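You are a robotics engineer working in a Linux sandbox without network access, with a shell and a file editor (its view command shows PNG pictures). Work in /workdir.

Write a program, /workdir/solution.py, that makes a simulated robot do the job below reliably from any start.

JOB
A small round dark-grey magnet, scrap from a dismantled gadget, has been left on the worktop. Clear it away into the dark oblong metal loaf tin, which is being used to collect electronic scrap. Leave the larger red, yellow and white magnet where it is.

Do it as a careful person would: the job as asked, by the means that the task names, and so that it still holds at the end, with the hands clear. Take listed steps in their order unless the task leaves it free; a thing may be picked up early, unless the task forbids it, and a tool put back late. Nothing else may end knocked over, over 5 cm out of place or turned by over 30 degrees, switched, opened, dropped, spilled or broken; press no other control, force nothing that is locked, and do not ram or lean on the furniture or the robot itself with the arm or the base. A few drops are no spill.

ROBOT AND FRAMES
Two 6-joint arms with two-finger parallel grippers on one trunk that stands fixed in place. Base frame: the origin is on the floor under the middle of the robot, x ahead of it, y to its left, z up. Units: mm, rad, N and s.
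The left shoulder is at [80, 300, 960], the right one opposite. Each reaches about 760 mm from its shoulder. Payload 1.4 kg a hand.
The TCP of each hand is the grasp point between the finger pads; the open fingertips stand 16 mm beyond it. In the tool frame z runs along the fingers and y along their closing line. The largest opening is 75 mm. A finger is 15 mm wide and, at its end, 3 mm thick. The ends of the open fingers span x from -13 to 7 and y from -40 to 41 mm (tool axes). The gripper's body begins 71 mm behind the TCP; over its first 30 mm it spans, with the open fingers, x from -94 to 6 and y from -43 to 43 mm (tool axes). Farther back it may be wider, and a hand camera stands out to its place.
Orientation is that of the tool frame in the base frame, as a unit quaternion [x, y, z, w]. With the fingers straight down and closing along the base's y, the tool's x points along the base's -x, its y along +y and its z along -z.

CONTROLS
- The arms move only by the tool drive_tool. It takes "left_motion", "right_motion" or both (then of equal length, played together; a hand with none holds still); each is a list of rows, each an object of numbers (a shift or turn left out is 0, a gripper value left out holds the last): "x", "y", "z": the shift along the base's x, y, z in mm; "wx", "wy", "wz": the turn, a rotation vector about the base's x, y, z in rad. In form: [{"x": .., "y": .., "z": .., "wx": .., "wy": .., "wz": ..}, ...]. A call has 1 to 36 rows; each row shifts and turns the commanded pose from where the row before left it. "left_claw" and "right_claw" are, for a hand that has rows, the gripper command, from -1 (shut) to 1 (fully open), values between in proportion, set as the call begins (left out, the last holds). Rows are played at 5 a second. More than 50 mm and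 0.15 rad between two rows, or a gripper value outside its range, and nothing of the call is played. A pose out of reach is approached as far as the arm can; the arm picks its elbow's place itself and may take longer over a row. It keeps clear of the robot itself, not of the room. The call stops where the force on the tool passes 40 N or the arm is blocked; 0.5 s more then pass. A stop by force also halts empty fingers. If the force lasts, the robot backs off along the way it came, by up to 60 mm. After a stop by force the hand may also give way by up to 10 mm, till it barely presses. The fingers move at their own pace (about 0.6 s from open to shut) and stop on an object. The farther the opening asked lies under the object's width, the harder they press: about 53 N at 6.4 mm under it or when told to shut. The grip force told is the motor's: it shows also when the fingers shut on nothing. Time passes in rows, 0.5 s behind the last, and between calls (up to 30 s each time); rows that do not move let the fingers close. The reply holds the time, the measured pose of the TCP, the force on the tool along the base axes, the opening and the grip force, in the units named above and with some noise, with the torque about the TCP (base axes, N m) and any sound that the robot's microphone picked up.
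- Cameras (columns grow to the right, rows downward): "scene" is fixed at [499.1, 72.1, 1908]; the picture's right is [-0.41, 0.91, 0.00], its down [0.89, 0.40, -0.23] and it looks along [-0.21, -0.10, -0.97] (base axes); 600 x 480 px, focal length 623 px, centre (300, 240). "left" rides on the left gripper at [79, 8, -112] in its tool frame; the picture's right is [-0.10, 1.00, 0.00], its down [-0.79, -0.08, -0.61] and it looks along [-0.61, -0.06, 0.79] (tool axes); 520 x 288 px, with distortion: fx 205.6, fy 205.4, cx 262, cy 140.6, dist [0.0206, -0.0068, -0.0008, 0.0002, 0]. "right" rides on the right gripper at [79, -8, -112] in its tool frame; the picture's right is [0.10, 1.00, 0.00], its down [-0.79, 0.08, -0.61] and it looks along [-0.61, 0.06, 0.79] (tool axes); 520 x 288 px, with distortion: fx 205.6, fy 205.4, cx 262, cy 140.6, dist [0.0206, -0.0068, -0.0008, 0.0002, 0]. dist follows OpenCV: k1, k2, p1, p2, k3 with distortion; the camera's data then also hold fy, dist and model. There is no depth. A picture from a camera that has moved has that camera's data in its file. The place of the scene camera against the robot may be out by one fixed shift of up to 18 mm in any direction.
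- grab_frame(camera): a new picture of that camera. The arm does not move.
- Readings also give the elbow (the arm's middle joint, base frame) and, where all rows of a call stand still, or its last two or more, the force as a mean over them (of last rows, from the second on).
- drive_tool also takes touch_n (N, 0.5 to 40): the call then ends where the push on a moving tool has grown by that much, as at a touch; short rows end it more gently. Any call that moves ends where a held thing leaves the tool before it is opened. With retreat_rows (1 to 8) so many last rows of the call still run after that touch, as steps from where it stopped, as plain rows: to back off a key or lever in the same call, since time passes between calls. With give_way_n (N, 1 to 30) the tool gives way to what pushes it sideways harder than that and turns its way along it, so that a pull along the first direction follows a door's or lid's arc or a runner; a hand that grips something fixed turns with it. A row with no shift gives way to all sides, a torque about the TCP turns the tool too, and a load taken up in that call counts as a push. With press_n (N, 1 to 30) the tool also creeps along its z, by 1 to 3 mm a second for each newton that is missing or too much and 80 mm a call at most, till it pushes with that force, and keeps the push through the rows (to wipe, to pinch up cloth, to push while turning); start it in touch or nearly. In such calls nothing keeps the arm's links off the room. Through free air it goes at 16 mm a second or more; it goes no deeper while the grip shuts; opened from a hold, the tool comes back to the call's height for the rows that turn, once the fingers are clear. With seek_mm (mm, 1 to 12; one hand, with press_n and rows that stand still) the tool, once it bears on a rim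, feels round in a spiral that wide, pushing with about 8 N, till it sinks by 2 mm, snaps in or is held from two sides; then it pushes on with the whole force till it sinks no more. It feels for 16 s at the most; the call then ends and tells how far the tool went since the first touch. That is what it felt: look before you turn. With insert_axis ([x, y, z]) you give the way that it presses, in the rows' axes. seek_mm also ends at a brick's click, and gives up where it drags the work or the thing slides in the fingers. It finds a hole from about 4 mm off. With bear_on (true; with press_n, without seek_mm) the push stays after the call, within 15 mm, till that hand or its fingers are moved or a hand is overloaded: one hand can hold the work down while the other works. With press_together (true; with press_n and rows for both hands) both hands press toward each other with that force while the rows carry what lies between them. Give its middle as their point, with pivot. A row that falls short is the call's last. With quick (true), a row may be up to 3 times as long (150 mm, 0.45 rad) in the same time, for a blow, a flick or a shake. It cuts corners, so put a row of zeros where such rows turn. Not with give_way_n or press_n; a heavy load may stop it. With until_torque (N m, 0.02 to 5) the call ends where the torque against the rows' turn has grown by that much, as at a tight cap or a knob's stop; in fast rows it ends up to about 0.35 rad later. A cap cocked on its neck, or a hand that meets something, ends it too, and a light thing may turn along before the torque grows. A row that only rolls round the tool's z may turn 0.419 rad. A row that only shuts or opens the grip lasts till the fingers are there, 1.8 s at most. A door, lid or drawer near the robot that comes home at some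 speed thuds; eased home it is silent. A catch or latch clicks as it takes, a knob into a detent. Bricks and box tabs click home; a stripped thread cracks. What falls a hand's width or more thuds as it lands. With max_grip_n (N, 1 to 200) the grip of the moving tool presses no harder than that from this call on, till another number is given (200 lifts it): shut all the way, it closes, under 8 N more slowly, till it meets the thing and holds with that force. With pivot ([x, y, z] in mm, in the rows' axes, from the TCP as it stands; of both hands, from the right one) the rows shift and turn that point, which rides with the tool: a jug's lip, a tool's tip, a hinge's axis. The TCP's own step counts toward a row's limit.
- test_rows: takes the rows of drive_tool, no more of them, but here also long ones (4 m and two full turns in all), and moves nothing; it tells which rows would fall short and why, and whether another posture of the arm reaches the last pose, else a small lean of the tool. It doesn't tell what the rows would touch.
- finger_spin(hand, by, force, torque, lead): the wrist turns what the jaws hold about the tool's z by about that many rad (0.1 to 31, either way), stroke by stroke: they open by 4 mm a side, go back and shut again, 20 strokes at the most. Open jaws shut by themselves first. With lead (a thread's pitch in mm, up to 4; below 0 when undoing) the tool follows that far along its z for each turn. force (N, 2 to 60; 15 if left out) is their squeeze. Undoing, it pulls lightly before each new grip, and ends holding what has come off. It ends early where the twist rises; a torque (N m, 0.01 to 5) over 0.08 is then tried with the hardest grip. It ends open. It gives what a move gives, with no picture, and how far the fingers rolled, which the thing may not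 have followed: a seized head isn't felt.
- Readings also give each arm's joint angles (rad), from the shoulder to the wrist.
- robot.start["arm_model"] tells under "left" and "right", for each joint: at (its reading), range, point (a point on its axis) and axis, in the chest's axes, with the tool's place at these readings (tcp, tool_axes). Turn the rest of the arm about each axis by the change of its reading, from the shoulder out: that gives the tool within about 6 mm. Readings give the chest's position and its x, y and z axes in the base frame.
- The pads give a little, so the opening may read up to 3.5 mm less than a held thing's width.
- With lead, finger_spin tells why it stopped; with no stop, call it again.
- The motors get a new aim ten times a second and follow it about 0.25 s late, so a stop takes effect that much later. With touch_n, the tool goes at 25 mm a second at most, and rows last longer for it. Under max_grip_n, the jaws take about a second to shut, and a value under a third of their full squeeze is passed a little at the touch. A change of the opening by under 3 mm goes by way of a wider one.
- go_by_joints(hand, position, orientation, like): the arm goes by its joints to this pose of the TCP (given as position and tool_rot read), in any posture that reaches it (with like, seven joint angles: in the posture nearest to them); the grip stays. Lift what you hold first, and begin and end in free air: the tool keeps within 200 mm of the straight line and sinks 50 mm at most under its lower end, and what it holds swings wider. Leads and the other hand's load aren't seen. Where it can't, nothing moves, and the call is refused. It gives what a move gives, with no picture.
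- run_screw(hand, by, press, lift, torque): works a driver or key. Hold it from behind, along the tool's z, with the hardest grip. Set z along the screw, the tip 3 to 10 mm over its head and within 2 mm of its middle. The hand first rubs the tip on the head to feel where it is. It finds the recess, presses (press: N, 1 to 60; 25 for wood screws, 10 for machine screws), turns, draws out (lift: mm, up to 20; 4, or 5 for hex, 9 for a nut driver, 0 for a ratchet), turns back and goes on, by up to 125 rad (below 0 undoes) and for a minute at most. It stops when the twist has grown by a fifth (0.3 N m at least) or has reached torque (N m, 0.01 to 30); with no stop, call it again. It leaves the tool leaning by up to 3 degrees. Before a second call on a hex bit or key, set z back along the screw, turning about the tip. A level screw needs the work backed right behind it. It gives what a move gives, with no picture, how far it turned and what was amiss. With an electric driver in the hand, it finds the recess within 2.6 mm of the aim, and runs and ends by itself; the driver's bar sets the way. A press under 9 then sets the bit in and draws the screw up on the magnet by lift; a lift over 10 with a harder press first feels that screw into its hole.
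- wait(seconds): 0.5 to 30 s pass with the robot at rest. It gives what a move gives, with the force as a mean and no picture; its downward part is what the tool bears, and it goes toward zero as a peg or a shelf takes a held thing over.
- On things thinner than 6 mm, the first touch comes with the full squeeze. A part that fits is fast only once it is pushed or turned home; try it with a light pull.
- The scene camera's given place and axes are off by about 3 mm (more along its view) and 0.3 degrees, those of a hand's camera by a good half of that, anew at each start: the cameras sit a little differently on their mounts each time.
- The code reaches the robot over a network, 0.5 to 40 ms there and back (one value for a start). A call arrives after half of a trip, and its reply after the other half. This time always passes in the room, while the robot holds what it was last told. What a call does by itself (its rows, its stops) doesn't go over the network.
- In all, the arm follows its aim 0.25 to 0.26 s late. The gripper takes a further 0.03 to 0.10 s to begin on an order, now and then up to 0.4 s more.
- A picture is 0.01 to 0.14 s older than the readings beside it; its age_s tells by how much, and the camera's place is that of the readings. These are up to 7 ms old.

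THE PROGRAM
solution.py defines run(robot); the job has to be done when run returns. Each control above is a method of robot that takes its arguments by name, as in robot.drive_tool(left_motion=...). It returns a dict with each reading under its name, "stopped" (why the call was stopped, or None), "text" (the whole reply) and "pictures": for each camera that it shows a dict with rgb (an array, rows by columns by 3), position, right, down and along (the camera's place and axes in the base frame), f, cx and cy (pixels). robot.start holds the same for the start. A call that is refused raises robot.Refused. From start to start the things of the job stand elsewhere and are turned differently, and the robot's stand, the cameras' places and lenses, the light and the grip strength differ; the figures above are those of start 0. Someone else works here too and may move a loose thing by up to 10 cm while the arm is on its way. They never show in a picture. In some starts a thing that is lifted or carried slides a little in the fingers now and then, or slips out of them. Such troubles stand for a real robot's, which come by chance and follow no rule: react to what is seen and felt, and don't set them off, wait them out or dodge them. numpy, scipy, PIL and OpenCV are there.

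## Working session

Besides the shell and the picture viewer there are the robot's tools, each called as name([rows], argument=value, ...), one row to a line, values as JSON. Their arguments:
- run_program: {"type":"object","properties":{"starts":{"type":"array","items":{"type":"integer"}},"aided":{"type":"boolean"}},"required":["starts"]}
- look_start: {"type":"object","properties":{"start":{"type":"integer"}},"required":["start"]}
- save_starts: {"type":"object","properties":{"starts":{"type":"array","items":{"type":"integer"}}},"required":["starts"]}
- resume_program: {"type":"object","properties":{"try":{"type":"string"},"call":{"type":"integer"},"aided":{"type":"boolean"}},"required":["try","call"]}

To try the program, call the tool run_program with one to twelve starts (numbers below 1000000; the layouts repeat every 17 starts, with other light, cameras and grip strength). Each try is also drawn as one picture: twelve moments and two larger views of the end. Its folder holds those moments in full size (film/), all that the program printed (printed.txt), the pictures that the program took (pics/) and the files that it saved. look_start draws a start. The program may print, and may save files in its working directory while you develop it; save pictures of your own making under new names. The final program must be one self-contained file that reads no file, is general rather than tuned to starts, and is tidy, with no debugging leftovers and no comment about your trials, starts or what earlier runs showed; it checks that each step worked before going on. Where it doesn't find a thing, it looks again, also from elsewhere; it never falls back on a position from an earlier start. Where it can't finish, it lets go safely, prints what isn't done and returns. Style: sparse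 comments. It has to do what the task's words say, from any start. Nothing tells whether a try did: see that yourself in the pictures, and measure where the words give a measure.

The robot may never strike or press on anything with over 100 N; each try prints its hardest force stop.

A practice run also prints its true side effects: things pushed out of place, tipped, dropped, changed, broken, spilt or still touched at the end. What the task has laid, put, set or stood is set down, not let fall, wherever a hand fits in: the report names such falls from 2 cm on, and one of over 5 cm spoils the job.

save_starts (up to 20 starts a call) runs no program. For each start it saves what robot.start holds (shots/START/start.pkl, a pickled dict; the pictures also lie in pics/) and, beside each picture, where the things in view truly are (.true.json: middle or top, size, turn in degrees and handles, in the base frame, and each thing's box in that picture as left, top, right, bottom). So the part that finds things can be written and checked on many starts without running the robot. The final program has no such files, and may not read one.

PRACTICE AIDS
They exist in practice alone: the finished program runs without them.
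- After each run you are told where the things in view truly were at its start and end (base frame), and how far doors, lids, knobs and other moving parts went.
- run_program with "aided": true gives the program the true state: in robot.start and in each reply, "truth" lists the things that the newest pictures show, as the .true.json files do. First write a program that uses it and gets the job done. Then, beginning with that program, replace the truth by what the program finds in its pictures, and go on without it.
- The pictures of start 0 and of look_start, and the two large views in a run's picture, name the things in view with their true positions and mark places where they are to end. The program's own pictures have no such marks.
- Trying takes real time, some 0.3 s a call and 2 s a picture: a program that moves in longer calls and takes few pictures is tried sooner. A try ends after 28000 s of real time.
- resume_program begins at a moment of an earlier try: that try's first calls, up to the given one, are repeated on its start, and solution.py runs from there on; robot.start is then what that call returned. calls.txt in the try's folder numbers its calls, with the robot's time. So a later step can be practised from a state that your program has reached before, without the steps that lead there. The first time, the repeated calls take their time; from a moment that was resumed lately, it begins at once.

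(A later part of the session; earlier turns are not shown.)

run_program(starts=[4001,4002,4003,4004,4005,4006,4007,4008,4009,4010,4011,4012])

```text
start 4001: the program ran to its end; ended at 73 s after 53 calls; force stops 0; side effects: none; picture: runs/027_start4001/film.png
truly, at the start (base frame, mm): fridge magnet middle [473.0, -171.0, 916.0], turned -31.0 degrees; loaf tin middle [514.0, -32.0, 945.0], turned 18.0 degrees; fridge magnet middle [550.0, -230.0, 916.0], turned -180.0 degrees; dish cloth middle [549.0, 509.0, 911.0]; coaster middle [710.0, -320.0, 913.0], turned -180.0 degrees
truly, at the end (base frame, mm): fridge magnet middle [478.0, -30.0, 920.0], turned 2.0 degrees; loaf tin middle [514.0, -32.0, 945.0], turned 18.0 degrees; dish cloth middle [549.0, 509.0, 911.0]; fridge magnet middle [550.0, -230.0, 916.0], turned -180.0 degrees
The small magnet lies in the tin.

start 4002: the program ran to its end; ended at 75 s after 54 calls; force stops 0; side effects: none; picture: runs/027_start4002/film.png
truly, at the start (base frame, mm): fridge magnet middle [460.0, -119.0, 916.0], turned -177.0 degrees; loaf tin middle [593.0, 35.0, 945.0], turned 99.0 degrees; fridge magnet middle [600.0, -230.0, 916.0], turned -180.0 degrees; dish cloth middle [599.0, 509.0, 911.0]; left top drawer middle [622.0, -585.0, 761.0], slid to 0.0 (shut 0.0, open 420.0)
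truly, at the end (base frame, mm): fridge magnet middle [610.0, 68.0, 920.0], turned -127.0 degrees; loaf tin middle [592.0, 36.0, 945.0], turned 99.0 degrees; dish cloth middle [599.0, 509.0, 911.0]; fridge magnet middle [600.0, -230.0, 916.0], turned -180.0 degrees
truly, parts that move: left top drawer slides from 0 (shut) to 420 (open) mm: 0 at the start, 0 to 0 on the way, 0 at the end
The small magnet lies in the tin.

start 4003: the program ran to its end; ended at 57 s after 48 calls; force stops 0; side effects: none; picture: runs/027_start4003/film.png
truly, at the start (base frame, mm): fridge magnet middle [412.0, -200.0, 916.0], turned 46.0 degrees; loaf tin middle [574.0, 15.0, 945.0], turned 2.0 degrees; dish cloth middle [499.0, 459.0, 911.0]; fridge magnet middle [500.0, -280.0, 916.0], turned -180.0 degrees; sponge middle [660.0, 160.0, 926.0]; teaspoon middle [660.0, -530.0, 917.0], turned -165.0 degrees; left top drawer middle [522.0, -635.0, 761.0], slid to 0.0 (shut 0.0, open 420.0)
truly, at the end (base frame, mm): fridge magnet middle [542.0, 37.0, 920.0], turned 111.0 degrees; loaf tin middle [573.0, 15.0, 945.0], turned 2.0 degrees; dish cloth middle [499.0, 459.0, 911.0]; fridge magnet middle [500.0, -280.0, 916.0], turned -180.0 degrees; teaspoon middle [660.0, -530.0, 917.0], turned -165.0 degrees; coaster middle [660.0, -370.0, 913.0], turned -180.0 degrees; left top drawer middle [522.0, -635.0, 761.0], slid to 0.0 (shut 0.0, open 420.0)
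truly, parts that move: left top drawer slides from 0 (shut) to 420 (open) mm: 0 at the start, 0 to 0 on the way, 0 at the end
The small magnet lies in the tin.

start 4004: the program ran to its end; ended at 74 s after 55 calls; force stops 0; side effects: none; picture: runs/027_start4004/film.png
truly, at the start (base frame, mm): fridge magnet middle [521.0, -119.0, 916.0], turned -169.0 degrees; loaf tin middle [512.0, 90.0, 945.0], turned -110.0 degrees; fridge magnet middle [600.0, -180.0, 916.0], turned -180.0 degrees; dish cloth middle [599.0, 559.0, 911.0]; left top drawer middle [622.0, -535.0, 761.0], slid to 0.0 (shut 0.0, open 420.0)
truly, at the end (base frame, mm): fridge magnet middle [520.0, 52.0, 920.0], turned 176.0 degrees; loaf tin middle [511.0, 89.0, 945.0], turned -110.0 degrees; dish cloth middle [599.0, 559.0, 911.0]; fridge magnet middle [600.0, -180.0, 916.0], turned -180.0 degrees
truly, parts that move: left top drawer slides from 0 (shut) to 420 (open) mm: 0 at the start, 0 to 0 on the way, 0 at the end
The small magnet lies in the tin.

start 4005: the program ran to its end; ended at 62 s after 51 calls; force stops 0; side effects: none; picture: runs/027_start4005/film.png
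truly, at the start (base frame, mm): fridge magnet middle [478.0, 22.0, 916.0], turned 112.0 degrees; loaf tin middle [400.0, 238.0, 945.0], turned 0.0 degrees; fridge magnet middle [500.0, -180.0, 916.0], turned -180.0 degrees; dish cloth middle [499.0, 559.0, 911.0]; coaster middle [660.0, -270.0, 913.0], turned -180.0 degrees; left top drawer middle [522.0, -535.0, 761.0], slid to 0.0 (shut 0.0, open 420.0)
truly, at the end (base frame, mm): fridge magnet middle [412.0, 224.0, 920.0], turned 57.0 degrees; loaf tin middle [400.0, 238.0, 945.0], turned 0.0 degrees; dish cloth middle [499.0, 559.0, 911.0]; fridge magnet middle [500.0, -180.0, 916.0], turned -180.0 degrees; teaspoon middle [660.0, -430.0, 917.0], turned -165.0 degrees; left top drawer middle [522.0, -535.0, 761.0], slid to 0.0 (shut 0.0, open 420.0); sponge middle [660.0, 260.0, 926.0]
truly, parts that move: left top drawer slides from 0 (shut) to 420 (open) mm: 0 at the start, 0 to 0 on the way, 0 at the end
The small magnet lies in the tin.

start 4006: the program ran to its end; ended at 79 s after 57 calls; force stops 0; side effects: none; picture: runs/027_start4006/film.png
truly, at the start (base frame, mm): fridge magnet middle [577.0, -4.0, 916.0], turned -141.0 degrees; loaf tin middle [479.0, 145.0, 945.0], turned -4.0 degrees; fridge magnet middle [550.0, -230.0, 916.0], turned -180.0 degrees; dish cloth middle [549.0, 509.0, 911.0]; coaster middle [710.0, -320.0, 913.0], turned -180.0 degrees
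truly, at the end (base frame, mm): fridge magnet middle [452.0, 172.0, 920.0], turned -97.0 degrees; loaf tin middle [478.0, 144.0, 945.0], turned -3.0 degrees; dish cloth middle [549.0, 509.0, 911.0]; fridge magnet middle [550.0, -230.0, 916.0], turned -180.0 degrees
The small magnet lies in the tin.

start 4007: the program ran to its end; ended at 76 s after 53 calls; force stops 0; side effects: none; picture: runs/027_start4007/film.png
truly, at the start (base frame, mm): fridge magnet middle [617.0, -180.0, 916.0], turned 157.0 degrees; loaf tin middle [494.0, 76.0, 945.0], turned 141.0 degrees; fridge magnet middle [550.0, -230.0, 916.0], turned -180.0 degrees; dish cloth middle [549.0, 509.0, 911.0]; sponge middle [710.0, 210.0, 926.0]; coaster middle [710.0, -320.0, 913.0], turned -180.0 degrees
truly, at the end (base frame, mm): fridge magnet middle [468.0, 127.0, 920.0], turned -161.0 degrees; loaf tin middle [494.0, 75.0, 945.0], turned 141.0 degrees; dish cloth middle [549.0, 509.0, 911.0]; fridge magnet middle [550.0, -230.0, 916.0], turned -180.0 degrees
truly, parts that move: kitchen scale tare button slides from 0 (shut) to 2 (open) mm: -0 at the start, -0 to -0 on the way, -0 at the end; left top drawer slides from 0 (shut) to 420 (open) mm: 0 at the start, 0 to 0 on the way, 0 at the end
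The small magnet lies in the tin.

start 4008: the program ran to its end; ended at 123 s after 92 calls; force stops 0; side effects: none; picture: runs/027_start4008/film.png
truly, at the start (base frame, mm): fridge magnet middle [564.0, 9.0, 916.0], turned 142.0 degrees; loaf tin middle [550.0, 110.0, 945.0], turned -180.0 degrees; fridge magnet middle [550.0, -230.0, 916.0], turned -180.0 degrees; dish cloth middle [549.0, 509.0, 911.0]; sponge middle [710.0, 210.0, 926.0]; coaster middle [710.0, -320.0, 913.0], turned -180.0 degrees
truly, at the end (base frame, mm): fridge magnet middle [509.0, 97.0, 920.0], turned 60.0 degrees; loaf tin middle [550.0, 110.0, 945.0], turned -180.0 degrees; dish cloth middle [549.0, 509.0, 911.0]; fridge magnet middle [550.0, -230.0, 916.0], turned -180.0 degrees
The small magnet lies in the tin.

start 4009: the program ran to its end; ended at 75 s after 53 calls; force stops 0; side effects: none; picture: runs/027_start4009/film.png
truly, at the start (base frame, mm): fridge magnet middle [630.0, -77.0, 916.0], turned -117.0 degrees; loaf tin middle [465.0, 159.0, 945.0], turned 85.0 degrees; fridge magnet middle [550.0, -280.0, 916.0], turned -180.0 degrees; dish cloth middle [549.0, 459.0, 911.0]; sponge middle [710.0, 160.0, 926.0]; coaster middle [710.0, -370.0, 913.0], turned -180.0 degrees
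truly, at the end (base frame, mm): fridge magnet middle [480.0, 126.0, 920.0], turned -128.0 degrees; loaf tin middle [464.0, 158.0, 945.0], turned 85.0 degrees; dish cloth middle [549.0, 459.0, 911.0]; fridge magnet middle [550.0, -280.0, 916.0], turned -180.0 degrees
truly, parts that move: kitchen scale tare button slides from 0 (shut) to 2 (open) mm: -0 at the start, -0 to -0 on the way, -0 at the end
The small magnet lies in the tin.

start 4010: the program ran to its end; ended at 137 s after 98 calls; force stops 0; side effects: none; picture: runs/027_start4010/film.png
truly, at the start (base frame, mm): fridge magnet middle [619.0, -101.0, 916.0], turned -132.0 degrees; loaf tin middle [515.0, 177.0, 945.0], turned -109.0 degrees; fridge magnet middle [600.0, -230.0, 916.0], turned -180.0 degrees; dish cloth middle [599.0, 509.0, 911.0]; left top drawer middle [622.0, -585.0, 761.0], slid to 0.0 (shut 0.0, open 420.0)
truly, at the end (base frame, mm): fridge magnet middle [554.0, 53.0, 920.0], turned 159.0 degrees; loaf tin middle [546.0, 91.0, 945.0], turned -109.0 degrees; dish cloth middle [599.0, 509.0, 911.0]; fridge magnet middle [600.0, -230.0, 916.0], turned -180.0 degrees
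truly, parts that move: left top drawer slides from 0 (shut) to 420 (open) mm: 0 at the start, 0 to 0 on the way, 0 at the end
Setback: something on the worktop has been moved.
The small magnet lies in the tin.

start 4011: the program ran to its end; ended at 152 s after 104 calls; force stops 0; side effects: none; picture: runs/027_start4011/film.png
truly, at the start (base frame, mm): fridge magnet middle [627.0, -52.0, 916.0], turned -107.0 degrees; loaf tin middle [466.0, 66.0, 945.0], turned -58.0 degrees; fridge magnet middle [550.0, -280.0, 916.0], turned -180.0 degrees; dish cloth middle [549.0, 459.0, 911.0]; sponge middle [710.0, 160.0, 926.0]; coaster middle [710.0, -370.0, 913.0], turned -180.0 degrees
truly, at the end (base frame, mm): fridge magnet middle [504.0, -21.0, 920.0], turned -126.0 degrees; loaf tin middle [462.0, 14.0, 945.0], turned -56.0 degrees; dish cloth middle [549.0, 459.0, 911.0]; fridge magnet middle [550.0, -280.0, 916.0], turned -180.0 degrees
Setback: something on the worktop has been moved.
The small magnet lies in the tin.

start 4012: the program ran to its end; ended at 69 s after 51 calls; force stops 0; side effects: none; picture: runs/027_start4012/film.png
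truly, at the start (base frame, mm): fridge magnet middle [388.0, -70.0, 916.0], turned 9.0 degrees; loaf tin middle [389.0, 141.0, 945.0], turned 90.0 degrees; dish cloth middle [499.0, 509.0, 911.0]; fridge magnet middle [500.0, -230.0, 916.0], turned -180.0 degrees; sponge middle [660.0, 210.0, 926.0]; left top drawer middle [522.0, -585.0, 761.0], slid to 0.0 (shut 0.0, open 420.0)
truly, at the end (base frame, mm): fridge magnet middle [407.0, 111.0, 920.0], turned -24.0 degrees; loaf tin middle [388.0, 142.0, 945.0], turned 89.0 degrees; dish cloth middle [499.0, 509.0, 911.0]; fridge magnet middle [500.0, -230.0, 916.0], turned -180.0 degrees; left top drawer middle [522.0, -585.0, 761.0], slid to 0.0 (shut 0.0, open 420.0); coaster middle [660.0, -320.0, 913.0], turned -180.0 degrees
truly, parts that move: left top drawer slides from 0 (shut) to 420 (open) mm: 0 at the start, 0 to 0 on the way, 0 at the end
The small magnet lies in the tin.
```

View /workdir/runs/027_start4008/film.png

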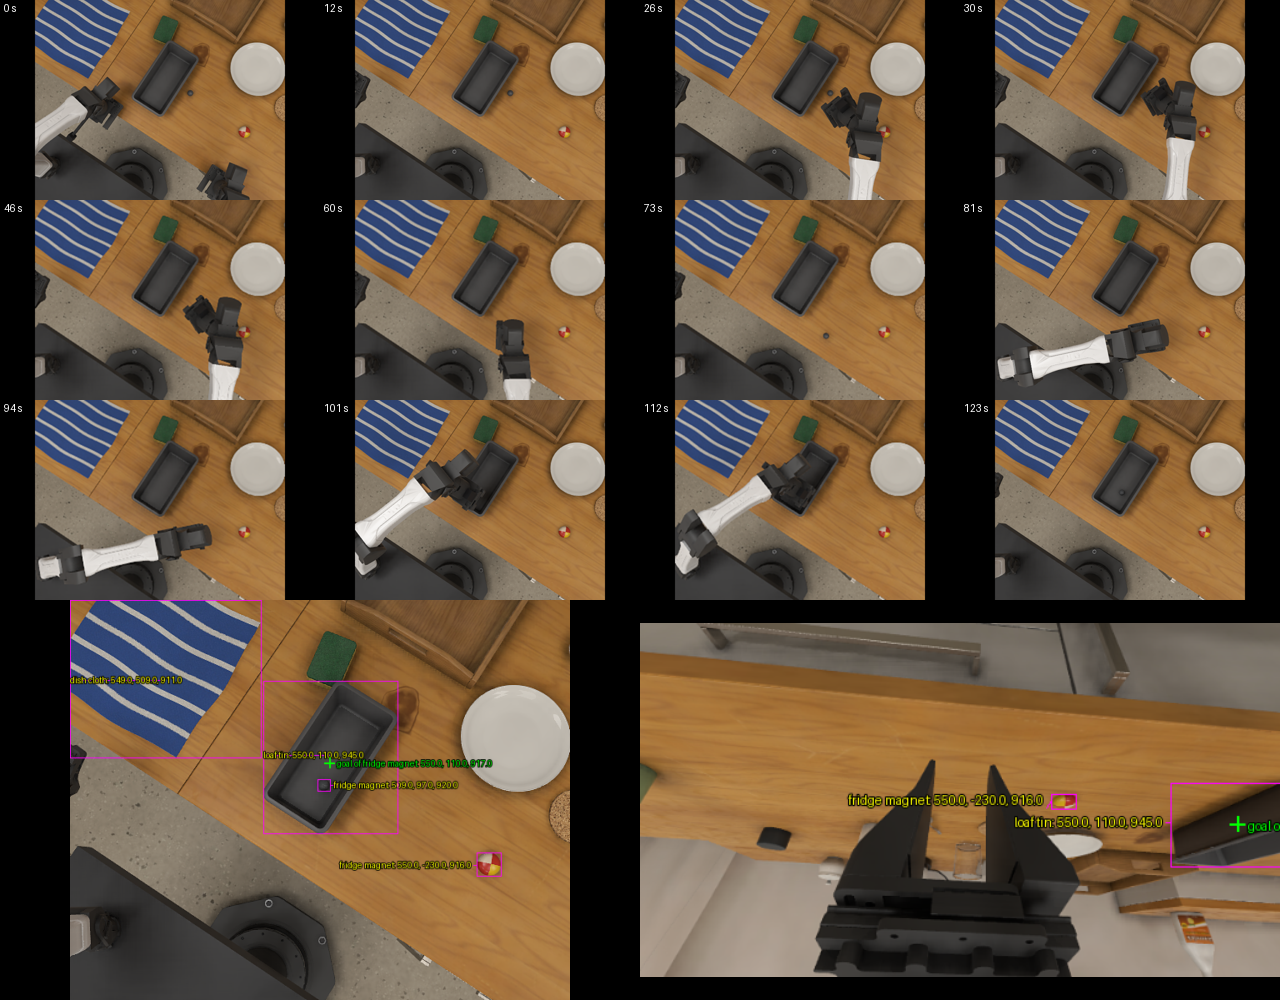

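View /workdir/runs/027_start4010/film.png

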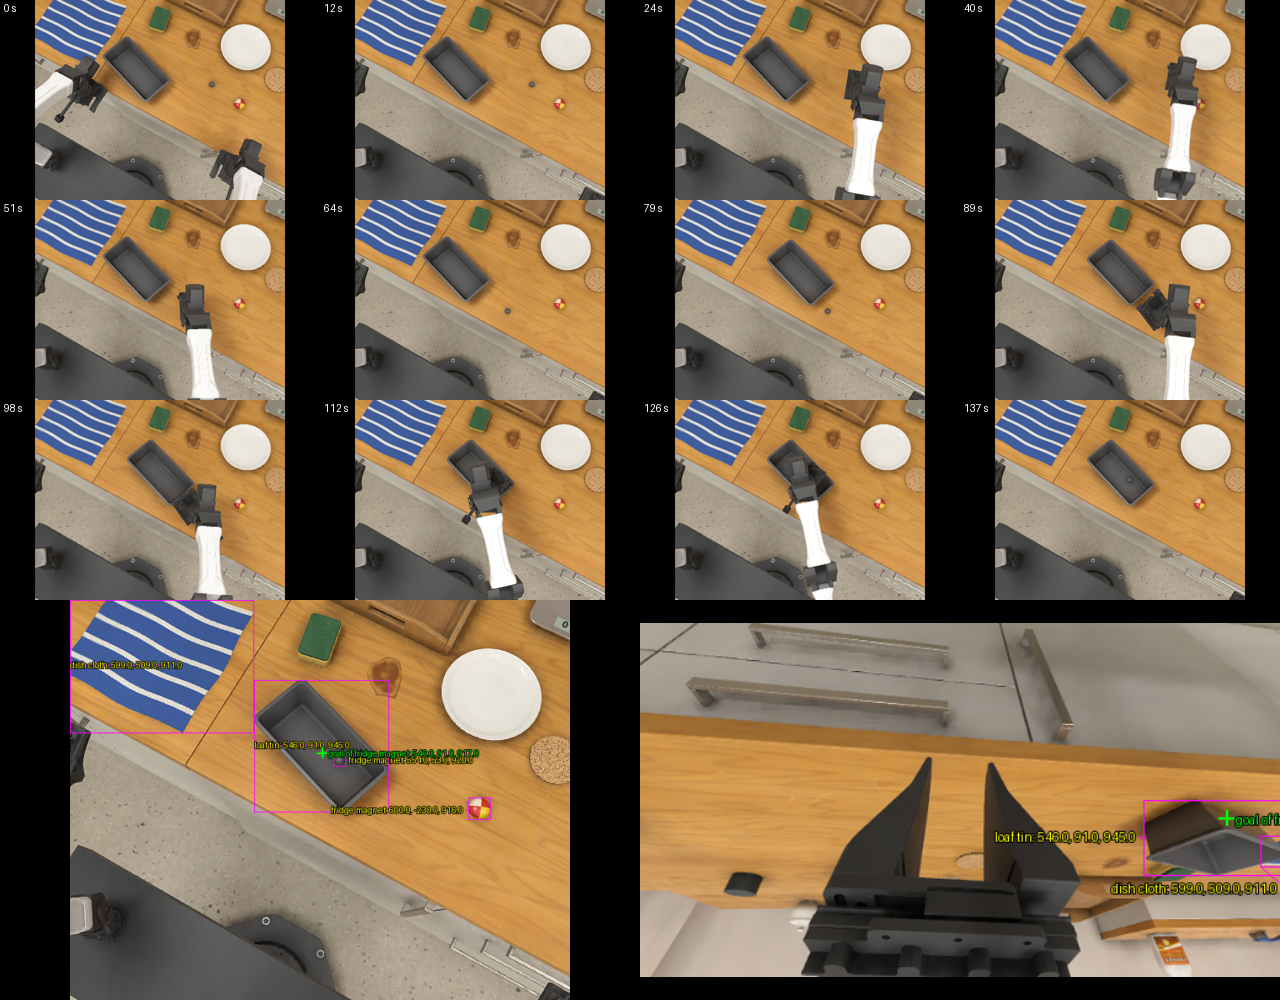

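View /workdir/runs/027_start4011/film.png

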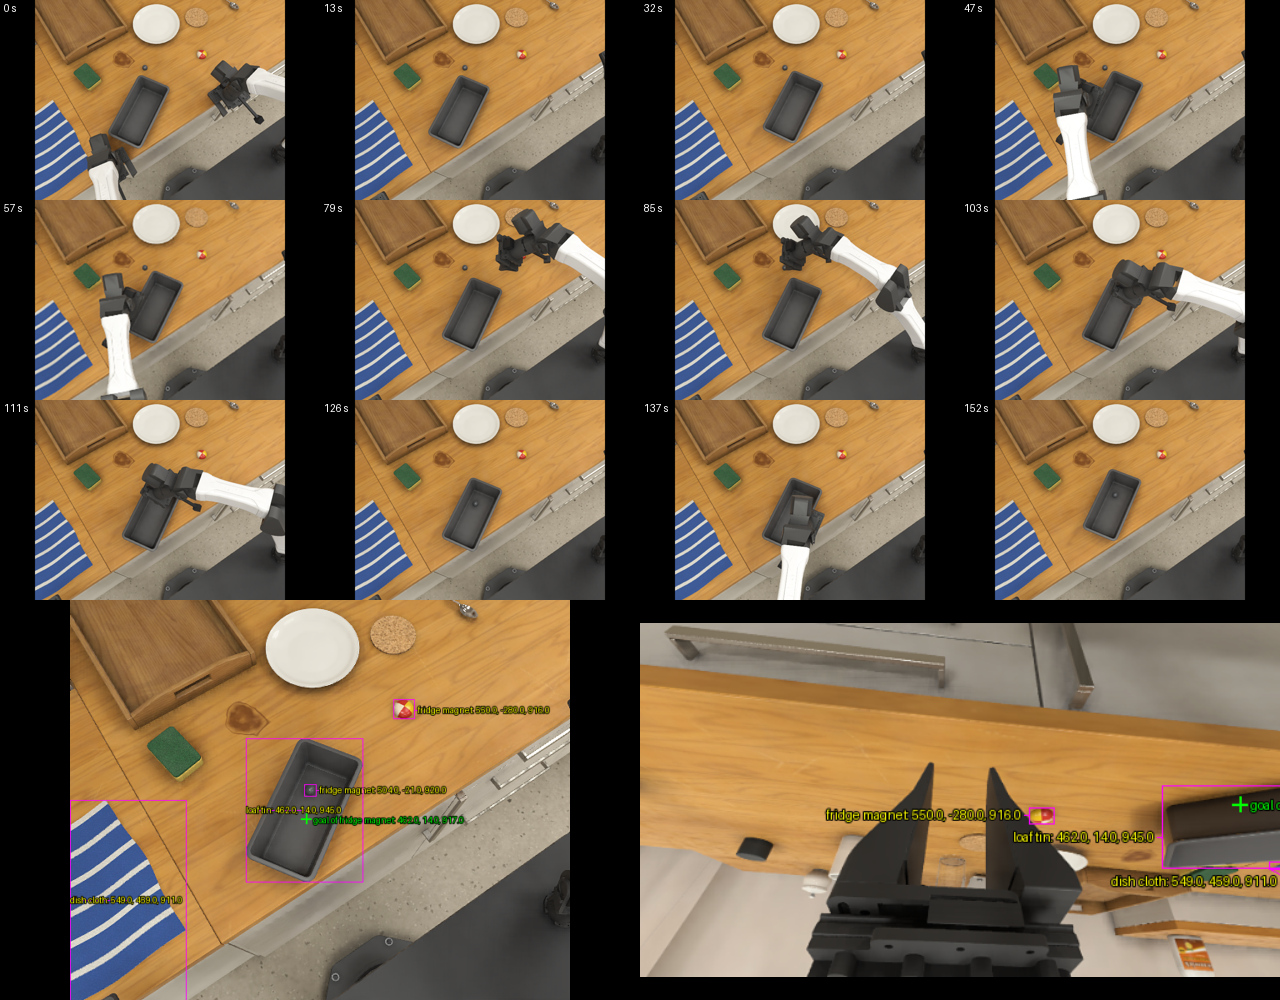

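```bash
cd /workdir && sed -n 260,640p solution.py
```

```text
            uv, normals, sense, slopes = self.linearised(view, root, x)
            if len(uv) < 12:
                break
            steps = spread * np.vstack([np.zeros(7), rng.normal(size=(count, 7))])
            at = uv + (steps @ slopes.reshape(-1, 7).T).reshape(len(steps), -1, 2)
            darker = sample(soft, at - self.gap * normals) - sample(soft, at + self.gap * normals)
            rise = (sample(across, at) * normals[:, 0] + sample(down, at) * normals[:, 1]) / 0.06
            match = np.where(sense, 0.7 * (sense * rise).clip(-0.5, 1), darker + 0.4 * np.abs(rise).clip(0, 1))
            x = x + steps[np.argmax(np.nan_to_num(match).mean(1) - 0.003 * ((x + steps) ** 2).sum(1))]
        return x

    def fit(self, view, root):
        """The best step from the pose, its information matrix, and the share of the sharp edges that it explains."""
        x = self.search(view, root)
        for span in self.spans:
            uv, normals, sense, slopes = self.linearised(view, root, x)
            sharp = sense >= 0
            if sharp.sum() < 12:
                return x, None, 0.
            slopes = np.einsum('ni,nij->nj', normals, slopes)
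            offset, strength = edges(view, uv, normals, sense, span)
            strength[~sharp] *= 0.15
            dx = np.zeros(7)
            for scale in (span, span / 2, span / 4, span / 4):
                weight = strength / (1 + ((offset - slopes @ dx) / scale) ** 2) ** 2 / (span / 2) ** 2
                information = slopes.T @ (slopes * weight[:, None]) + np.eye(7)
                dx = np.linalg.solve(information, slopes.T @ (weight * offset) - x)
            x = x + dx
        return x, information, np.mean((np.abs(offset - slopes @ dx) < span / 2) & (strength > 0.2), where=sharp)

    def update(self, view, needed=FAIR_FIT):
        """Takes the picture in if that share of the edges is found in it, near enough to where they should be."""
        root = np.linalg.cholesky(self.cov)
        x, information, share = self.fit(view, root)
        if share < needed or np.linalg.norm(x) > 5:
            return False
        self.pose = self.pose + root @ x
        self.cov = root @ np.linalg.inv(information) @ root.T
        return True

    def follow(self, view, needed):
        """Updates; before it settles for less than a good fit, it tries a magnet upturned and looks farther afield."""
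        before = self.shape, self.cov
        for _ in range(2):
            for shape in [TIN] if self.shape is TIN else [MAGNET, UPTURNED_MAGNET]:
                self.shape = shape
                if self.update(view, GOOD_FIT):
                    return True
            self.loosen(4, 0.02)
        self.shape, self.cov = before
        return self.update(view, needed)


# Finding things

def mean_over(image, mask):
    return cv2.filter2D(image, -1, (mask / mask.sum()).astype(np.float32), borderType=cv2.BORDER_CONSTANT)


def patch(half, step):
    s = np.arange(-half, half + 1, step)
    return np.stack(np.meshgrid(s, s, indexing='ij'), -1)


def peak(score):
    return np.unravel_index(np.argmax(score), score.shape)


def opened(mask, size):
    return cv2.morphologyEx(mask.astype(np.uint8), cv2.MORPH_OPEN, np.ones((size, size), np.uint8)) > 0


def find_tin(view):
    """The pose of a grey oblong of the tin's size with wood round it, or None."""
    grey, wood = (view.from_above(m * view.free, WORKTOP + TIN_HEIGHT)[::2, ::2] for m in (view.grey, view.wood))
    guesses = []
    for yaw in np.radians(np.arange(0, 180, 5)):
        d = beyond_rim(patch(160, 2 * CELL), pose_at((0, 0), yaw))
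        score = mean_over(grey - 2 * wood, d < -4) + mean_over(wood - grey, (d > 4) & (d < 24))
        guesses.append((score.max(), pose_at(GRID[::2, ::2][peak(score)], yaw)))
    score, pose = max(guesses, key=lambda guess: guess[0])
    track = Track(TIN, pose, view.sigma)
    return track.pose if score > 0.8 and track.update(view) else None


def without_tin(view, tin):
    """The view with the tin masked out, and its grey and its wood from above."""
    view = copy(view)
    view.free = view.free * ~view.covered(placed(np.vstack(TIN), tin), 1)
    return view, *(view.from_above(m * view.free, WORKTOP + 7) for m in (view.grey, view.wood))


def find_magnet(view, tin):
    """The pose of a small grey disc on the wood, or None. With wood all round it, it may also stand on edge."""
    view, grey, wood = without_tin(view, tin)
    r = np.linalg.norm(patch(26, CELL), axis=-1)
    score = mean_over(grey - wood, r < 9) + mean_over(wood - 2 * grey, (r > 16) & (r < 26))
    distance = np.hypot(np.linalg.norm(GRID - view.eye[:2], axis=-1), view.eye[2] - WORKTOP)
    score[(mean_over(grey, r < 9) < 0.4) | (distance > view.range)] = 0
    alone = mean_over(wood, (r > 14) & (r < 20)) > 0.87
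    for _ in range(4):
        if score.max() < 0.9:
            break
        xy = GRID[peak(score)]
        for shape in (MAGNET, UPTURNED_MAGNET):
            track = Track(shape, pose_at(xy), view.sigma)
            if track.update(view, FAIR_FIT if alone[peak(score)] else SURE_FIT):
                return track.pose
        score[np.linalg.norm(GRID - xy, axis=-1) < 30] = 0
    return None


def hiding_place(view, tin, last_seen, searched):
    """Where the tin most likely hides the magnet: some grey shows there, or at least no wood."""
    _, grey, wood = without_tin(view, tin)
    score = mean_over(3 * grey - wood, np.linalg.norm(patch(10, CELL), axis=-1) < 10)
    if last_seen is not None:
        score -= 0.001 * np.linalg.norm(GRID - last_seen, axis=-1)
    for xy in searched:
        score -= 0.5 * (np.linalg.norm(GRID - xy, axis=-1) < 100)
    score[np.abs(beyond_rim(GRID, tin) - 5) > 9] = -np.inf
    return pose_at(GRID[peak(score)])


def round_edges(view, tin):
    """A map of how strongly a round edge of the magnet's size shows on the tin's floor."""
    light = view.from_above(np.log(view.rgb.mean(-1) + 10), WORKTOP + TIN_FLOOR + 6)
    slope = np.gradient(cv2.GaussianBlur(light, (0, 0), 0.6))
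    xy = patch(16, CELL)
    r = np.linalg.norm(xy, axis=-1)
    sectors = []
    for a in np.arange(8) * np.pi / 4:
        sector = (r > 7) & (r < 14) & (xy @ [np.cos(a), np.sin(a)] > 0.9 * r)
        radial, across = slope[0] * np.cos(a) + slope[1] * np.sin(a), slope[1] * np.cos(a) - slope[0] * np.sin(a)
        sectors.append(mean_over((np.abs(radial) - np.abs(across)).astype(np.float32), sector))
    seen = view.from_above(view.free * view.covered(placed(ring(113, 53, 8, TIN_HEIGHT), tin), 1), WORKTOP + 10) > 0.9
    strength = np.sort(sectors, axis=0)[1].clip(0) * (seen & (beyond_rim(GRID, tin) < -26))
    return cv2.dilate(strength, np.ones((3, 3), np.uint8))


class Survey:
    """Where the tin, the magnet, the worktop's edge and other things are."""

    def __init__(self, view, tin, magnet):
        self.tin, self.magnet = tin, magnet
        known = view.free * ~view.covered(placed(np.vstack(TIN), tin), 4)
        wood, known = view.from_above(view.wood, WORKTOP) > 0.5, view.from_above(known, WORKTOP) > 0.9
        top = opened(wood, 9).astype(np.uint8)
        if not top.any():
            raise Setback('the worktop is not to be seen')
        cv2.fillConvexPoly(top, cv2.convexHull(cv2.findNonZero(top)), 1)
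        self.inset = CELL * distance_transform_edt(top)
        self.front = GRID[top > 0][:, 0].min()
        inner = self.inset > 10
        self.elsewhere = True if magnet is None else np.linalg.norm(GRID - magnet[:2], axis=-1) > 22
        self.bare = CELL * distance_transform_edt(~opened(inner & self.elsewhere & known & ~wood, 4))
        well_free = cv2.erode(view.free, np.ones((25, 25), np.uint8))
        self.taken = inner & (view.from_above(well_free * (view.wood < 0.1), WORKTOP) > 0.9)

    @staticmethod
    def at(field, points):
        cells = np.moveaxis((points[..., :2] - GRID[0, 0]) / CELL, -1, 0)
        return map_coordinates(field, cells, order=1, mode='nearest')

    def gap(self, points):
        above = (points[..., 2] - WORKTOP - CLUTTER_HEIGHT).clip(0)
        return np.minimum(tin_gap(points, self.tin), np.hypot(self.at(self.bare, points), above) + 6)

    def changed(self, view, lifted):
        """The area in which wood shows where a thing stood, not counting a lifted magnet."""
        taken = self.taken & self.elsewhere if lifted else self.taken
        return opened(taken & (view.from_above(view.wood, WORKTOP) > 0.8), 2).sum() * CELL ** 2


# Planning

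def shoulder(side):
    return np.array([60., 300. * SIGN[side], 960.])


def level(v):
    v = v * [1, 1, 0]
    return v / np.linalg.norm(v, axis=-1, keepdims=True)


def tool_axes(yaw, pitch, roll=0.):
    """Fingers pointing down and leaning by pitch toward the heading yaw."""
    angles = np.stack(np.broadcast_arrays(yaw, roll, -np.asarray(pitch)), -1)
    return Rot.from_euler('ZXY', angles).as_matrix() * [-1, 1, -1]


def spare_reach(side, p, R):
    """About how far a pose lies within the arm's reach, from its link lengths and the ranges of its wrist."""
    w = p - 166.3 * R[..., 2] - 44 * R[..., 0] - shoulder(side)
    out = level(w)
    lean = np.arctan2((R[..., 2] * out).sum(-1), -R[..., 2, 2])
    r = np.hypot(w[..., 0], w[..., 1]) - 20 - 74 * np.sin(lean)
    h = w[..., 2] + 74 * np.cos(lean)
    d = np.hypot(r, h)
    bend = np.arccos(((252.2 ** 2 + d * d - 264 ** 2) / (2 * 252.2 * d)).clip(-1, 1))
    wrist = np.pi / 2 + np.arctan2(h, r) - bend - 0.24 - lean
    unrolled = -out * np.cos(lean)[..., None] - UP * np.sin(lean)[..., None]
    roll = (unrolled * R[..., 0]).sum(-1)
    return np.minimum.reduce([514 - d, d - 194, 86 * (1.55 - np.abs(wrist)), 86 * (roll + 0.37)])


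def hand_points(side, opening):
    """Points on the hand in its tool frame and their radii; the last is the camera."""
    finger = np.vstack([np.linspace(a, b, n) for a, b, n in (
        ((6, 3, 16), (12, 28, -50), 8), ((-8, 3, 16), (-45, 28, -35), 7),
        ((-45, 28, -35), (-90, 28, -45), 5), ((12, 28, -62), (-45, 28, -45), 4))]) + [0, opening / 2, 0]
    half = np.vstack([finger, np.linspace((10, 46, -62), (-94, 46, -62), 7)])
    body = np.vstack([half, half * [1, -1, 1]] + [np.linspace((10, -46, z), (10, 46, z), 6) for z in (-62, -90)])
    stick = np.linspace((-10, 0, -120), (86, 8 * SIGN[side], -121), 8)
    return np.vstack([body, stick]), np.r_[np.zeros(len(body)), np.full(7, 8.), 18.]


def over_foot(R, opening):
    """From the magnet's foot to the TCP, with a fingertip on the surface and the pads across its middle."""
    pitch = np.arcsin(-R[..., 2:, 0])
    return -R @ [6., 0, 16] + level(R[..., 0]) * (10.3 - 13 * pitch) + UP * np.abs(R[..., 2:, 1]) * opening / 2


def plan(arm, survey, spots, opening, near, rolls=(0,), roll_cost=0, headings=None, watch=False, shifts=(0,)):
    """The roomiest way for the fingertips down to one of the spots, or None.

    An orientation like near is preferred, and ways like those that have failed are shunned.
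    With watch, the hand's camera should see the spot. The way must lie within reach at each of the shifts.
    """
    ahead = spots.mean(0) - shoulder(arm.side)
    ahead = np.arctan2(ahead[1], ahead[0])
    yaws = np.radians(np.arange(-90, 91, 10)) if headings is None else (headings - ahead + np.pi) % (2 * np.pi) - np.pi
    yaw, pitch, roll = (g.ravel() for g in np.meshgrid(yaws, np.radians(np.arange(21, 49, 3)), np.radians(rolls)))
    axes = tool_axes(ahead + yaw, pitch, roll)
    cost = 2 * np.abs(yaw) + roll_cost * np.abs(roll) + 8 * np.abs(pitch - 0.45)
    if near is not None:
        cost += 10 * Rot.from_matrix(axes @ near.T).magnitude()
    places = spots[:, None] + over_foot(axes, opening)
    i, j = np.nonzero(arm.spare_reach(places, axes) > LEAST_REACH)
    spots, places, axes, cost = spots[i], places[i, j], axes[j], cost[j]
    for way in arm.failed:
        cost += 4 * (np.linalg.norm(spots - way.spot, axis=-1) < 25) * ((axes * way.R).sum((1, 2)) > 2.9)
    ways = UP + np.array([0.3, 0.45, 0.6, 0.15, 0])[:, None, None] * level(shoulder(arm.side) - places)
    rises = (CRUISE + 5 - places[:, 2:]) * ways
    spare = np.min([arm.spare_reach(places + t * rises + s, axes) for t in (0, 0.5, 1) for s in shifts], axis=0)
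    cost = np.where(spare > LEAST_REACH, cost + 0.25 * (16 - spare).clip(0), np.inf)
    usable = np.flatnonzero(np.isfinite(cost).any(0))
    if not len(usable):
        return None
    points, radii = hand_points(arm.side, opening)

    def room(p, R):
        at = p[..., None, :] + points @ np.swapaxes(R, -1, -2)
        return np.minimum((survey.gap(at) - radii).min(-1), at[..., -1, 2] - radii[-1] - WORKTOP)

    promise = np.concatenate([room(places[k], axes[k]) for k in np.array_split(usable, len(usable) // 2000 + 1)])
    promise = promise.clip(None, AMPLE_ROOM) - cost.min(0)[usable]
    best = None
    for n in np.argsort(-promise)[:300]:
        if best and promise[n] <= best.score:
            break
        k = usable[n]
        for m in np.flatnonzero(np.isfinite(cost[:, k])):
            line = places[k] + np.linspace(0, 1, 12)[:, None] * rises[m, k]
            clear = room(line, axes[k]).min()
            sights = np.linspace(line[[0, 3, 6]] + axes[k] @ LENS, spots[k], 20)
            blind = (tin_gap(sights, survey.tin).min(0) < 6).sum() if watch else 0
            score = min(clear, AMPLE_ROOM) - cost[m, k] - 5 * blind ** 2
            if clear >= LEAST_ROOM and (best is None or score > best.score + 0.01):
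                best = SimpleNamespace(arm=arm, score=score, clear=clear, blind=blind,
                                       spot=spots[k], p=places[k], R=axes[k], up=ways[m, k])
    return best


def best_of(ways):
    return max(filter(None, ways), key=lambda way: way.score, default=None)


def plan_pick(arm, survey, foot, near=None):
    return plan(arm, survey, foot[None, :3], PICK_OPENING, near, (-10, 0, 10), 45, watch=True)


def plan_place(arm, survey, near=None):
    floor = np.mgrid[-70:71:10, -18:19:6, :1].reshape(3, -1).T + UP * TIN_FLOOR
    return plan(arm, survey, placed(floor, survey.tin), RELEASE_OPENING, near, (-8, 0, 8), 12)


def overdrawn(shift):
    """The hand's travel that moves the tin by shift, given the play in the joints."""
    return shift + DRAG_SLACK * level(shift)


def plan_drag(arm, survey, shift, near=None):
    """A way astride the tin's rim, at a place from where the hand can pull it by shift."""
    z = TIN_HEIGHT - 22
    walls = ([(x, y, z) for x in range(-80, 81, 20) for y in (-58, 58)],
             [(x, y, z) for x in (-118, 118) for y in (-20, 0, 20)])
    return best_of(plan(arm, survey, placed(np.array(wall), survey.tin), PICK_OPENING, near,
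                        headings=survey.tin[3] + np.pi * np.array([k / 2, k / 2 + 1]), shifts=(0, overdrawn(shift)))
                   for k, wall in enumerate(walls))


def plan_job(arms, survey, least_score):
    """The ways to pick the magnet (None if it is held) and to place it, perhaps by different hands; or None."""
    def usable(ways):
        return [way for way in ways if way and way.score >= least_score]

    holder = next((arm for arm in arms if arm.holding), None)
    picks = [None] if holder else usable(plan_pick(arm, survey, survey.magnet) for arm in arms)
    places = usable(plan_place(arm, survey) for arm in arms) if picks else []

    def worth(ways):
        pick, place = ways
        relay = place.arm is not (holder or pick.arm)
        return 1.5 * min(place.clear, FAIR_ROOM) + 0.1 * place.score - 4 * relay + (0.4 * pick.score if pick else 0)

    return max(((pick, place) for pick in picks for place in places), key=worth, default=None)


def free_shifts(arms, survey):
    """Unhindered shifts of the tin that a hand can make, shortest first, each with the survey after it."""
    def gaps(tin):
        rim, floor = placed(TIN[0], tin), placed(ring(70, 18, 8, 0), tin)
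        to_magnet = np.inf if survey.magnet is None else beyond_rim(survey.magnet[:2], tin)
        return np.array([to_magnet, survey.at(survey.bare, rim).min(), floor[:, 0].min() - survey.front])

    least = np.minimum(gaps(survey.tin) - 2, 15)
    for distance in (30, 60, 95, 130, 170):
        for angle in np.radians([90, 270, 180, 135, 225, 45, 315, 0, 112, 248]):
            step = distance * pose_at((np.cos(angle), np.sin(angle)), z=0)
            if (all((gaps(survey.tin + t * step) >= least).all() for t in np.linspace(0.2, 1, 5))
                    and any(plan_drag(arm, survey, step[:3]) for arm in arms if not arm.holding)):
                after = copy(survey)
                after.tin = survey.tin + step
                yield step[:3], after


def plan_room(arms, shifts, otherwise=None):
    """The first of the shifts after which the job has a fair way."""
    return next((shift for shift, after in shifts if plan_job(arms, after, FAIR_SCORE)), otherwise)


def plan_set_down(giver, taker, survey):
    """A way to a bare spot on the worktop from which the taker can pick the magnet up."""
    far = np.max([np.linalg.norm(GRID - shoulder(arm.side)[:2], axis=-1) for arm in (giver, taker)], axis=0)
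    room = np.minimum.reduce([survey.bare + 40, beyond_rim(GRID, survey.tin), 2 * survey.inset - 40])
    score = room.clip(None, 110) - 0.6 * (far - 500).clip(0) - 0.02 * far
    options = []
    for _ in range(5):
        xy = GRID[peak(score)]
        score[np.linalg.norm(GRID - xy, axis=-1) < 35] = -np.inf
        give, take = (plan_pick(arm, survey, pose_at(xy)) for arm in (giver, taker))
        if give and take and min(give.clear, take.clear) > FAIR_ROOM:
            options.append((give.score + take.score - len(options), give))
    return max(options, key=lambda option: option[0])[1] if options else None


# Moving

class Arm:
    def __init__(self, robot, side):
        self.robot, self.side = robot, side
        self.holding = False
        self.way_out = UP
        self.failed = []
        self.shift, self.tilt = np.zeros(3), np.eye(3)
        self.read(robot.start)

    def read(self, reply):
        self.p = np.array(reply[self.side + '_position'], float)
        self.R = Rot.from_quat(reply[self.side + '_tool_rot']).as_matrix()
        self.elbow = np.array(reply[self.side + '_elbow'], float)
        self.width = reply[self.side + '_gripper_width']

    def as_read(self, p, R):
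        """The readings at which the hand has this pose in the scene camera's frame."""
        return p + self.shift, self.tilt.T @ R

    def spare_reach(self, p, R):
        return spare_reach(self.side, *self.as_read(p, R))
```

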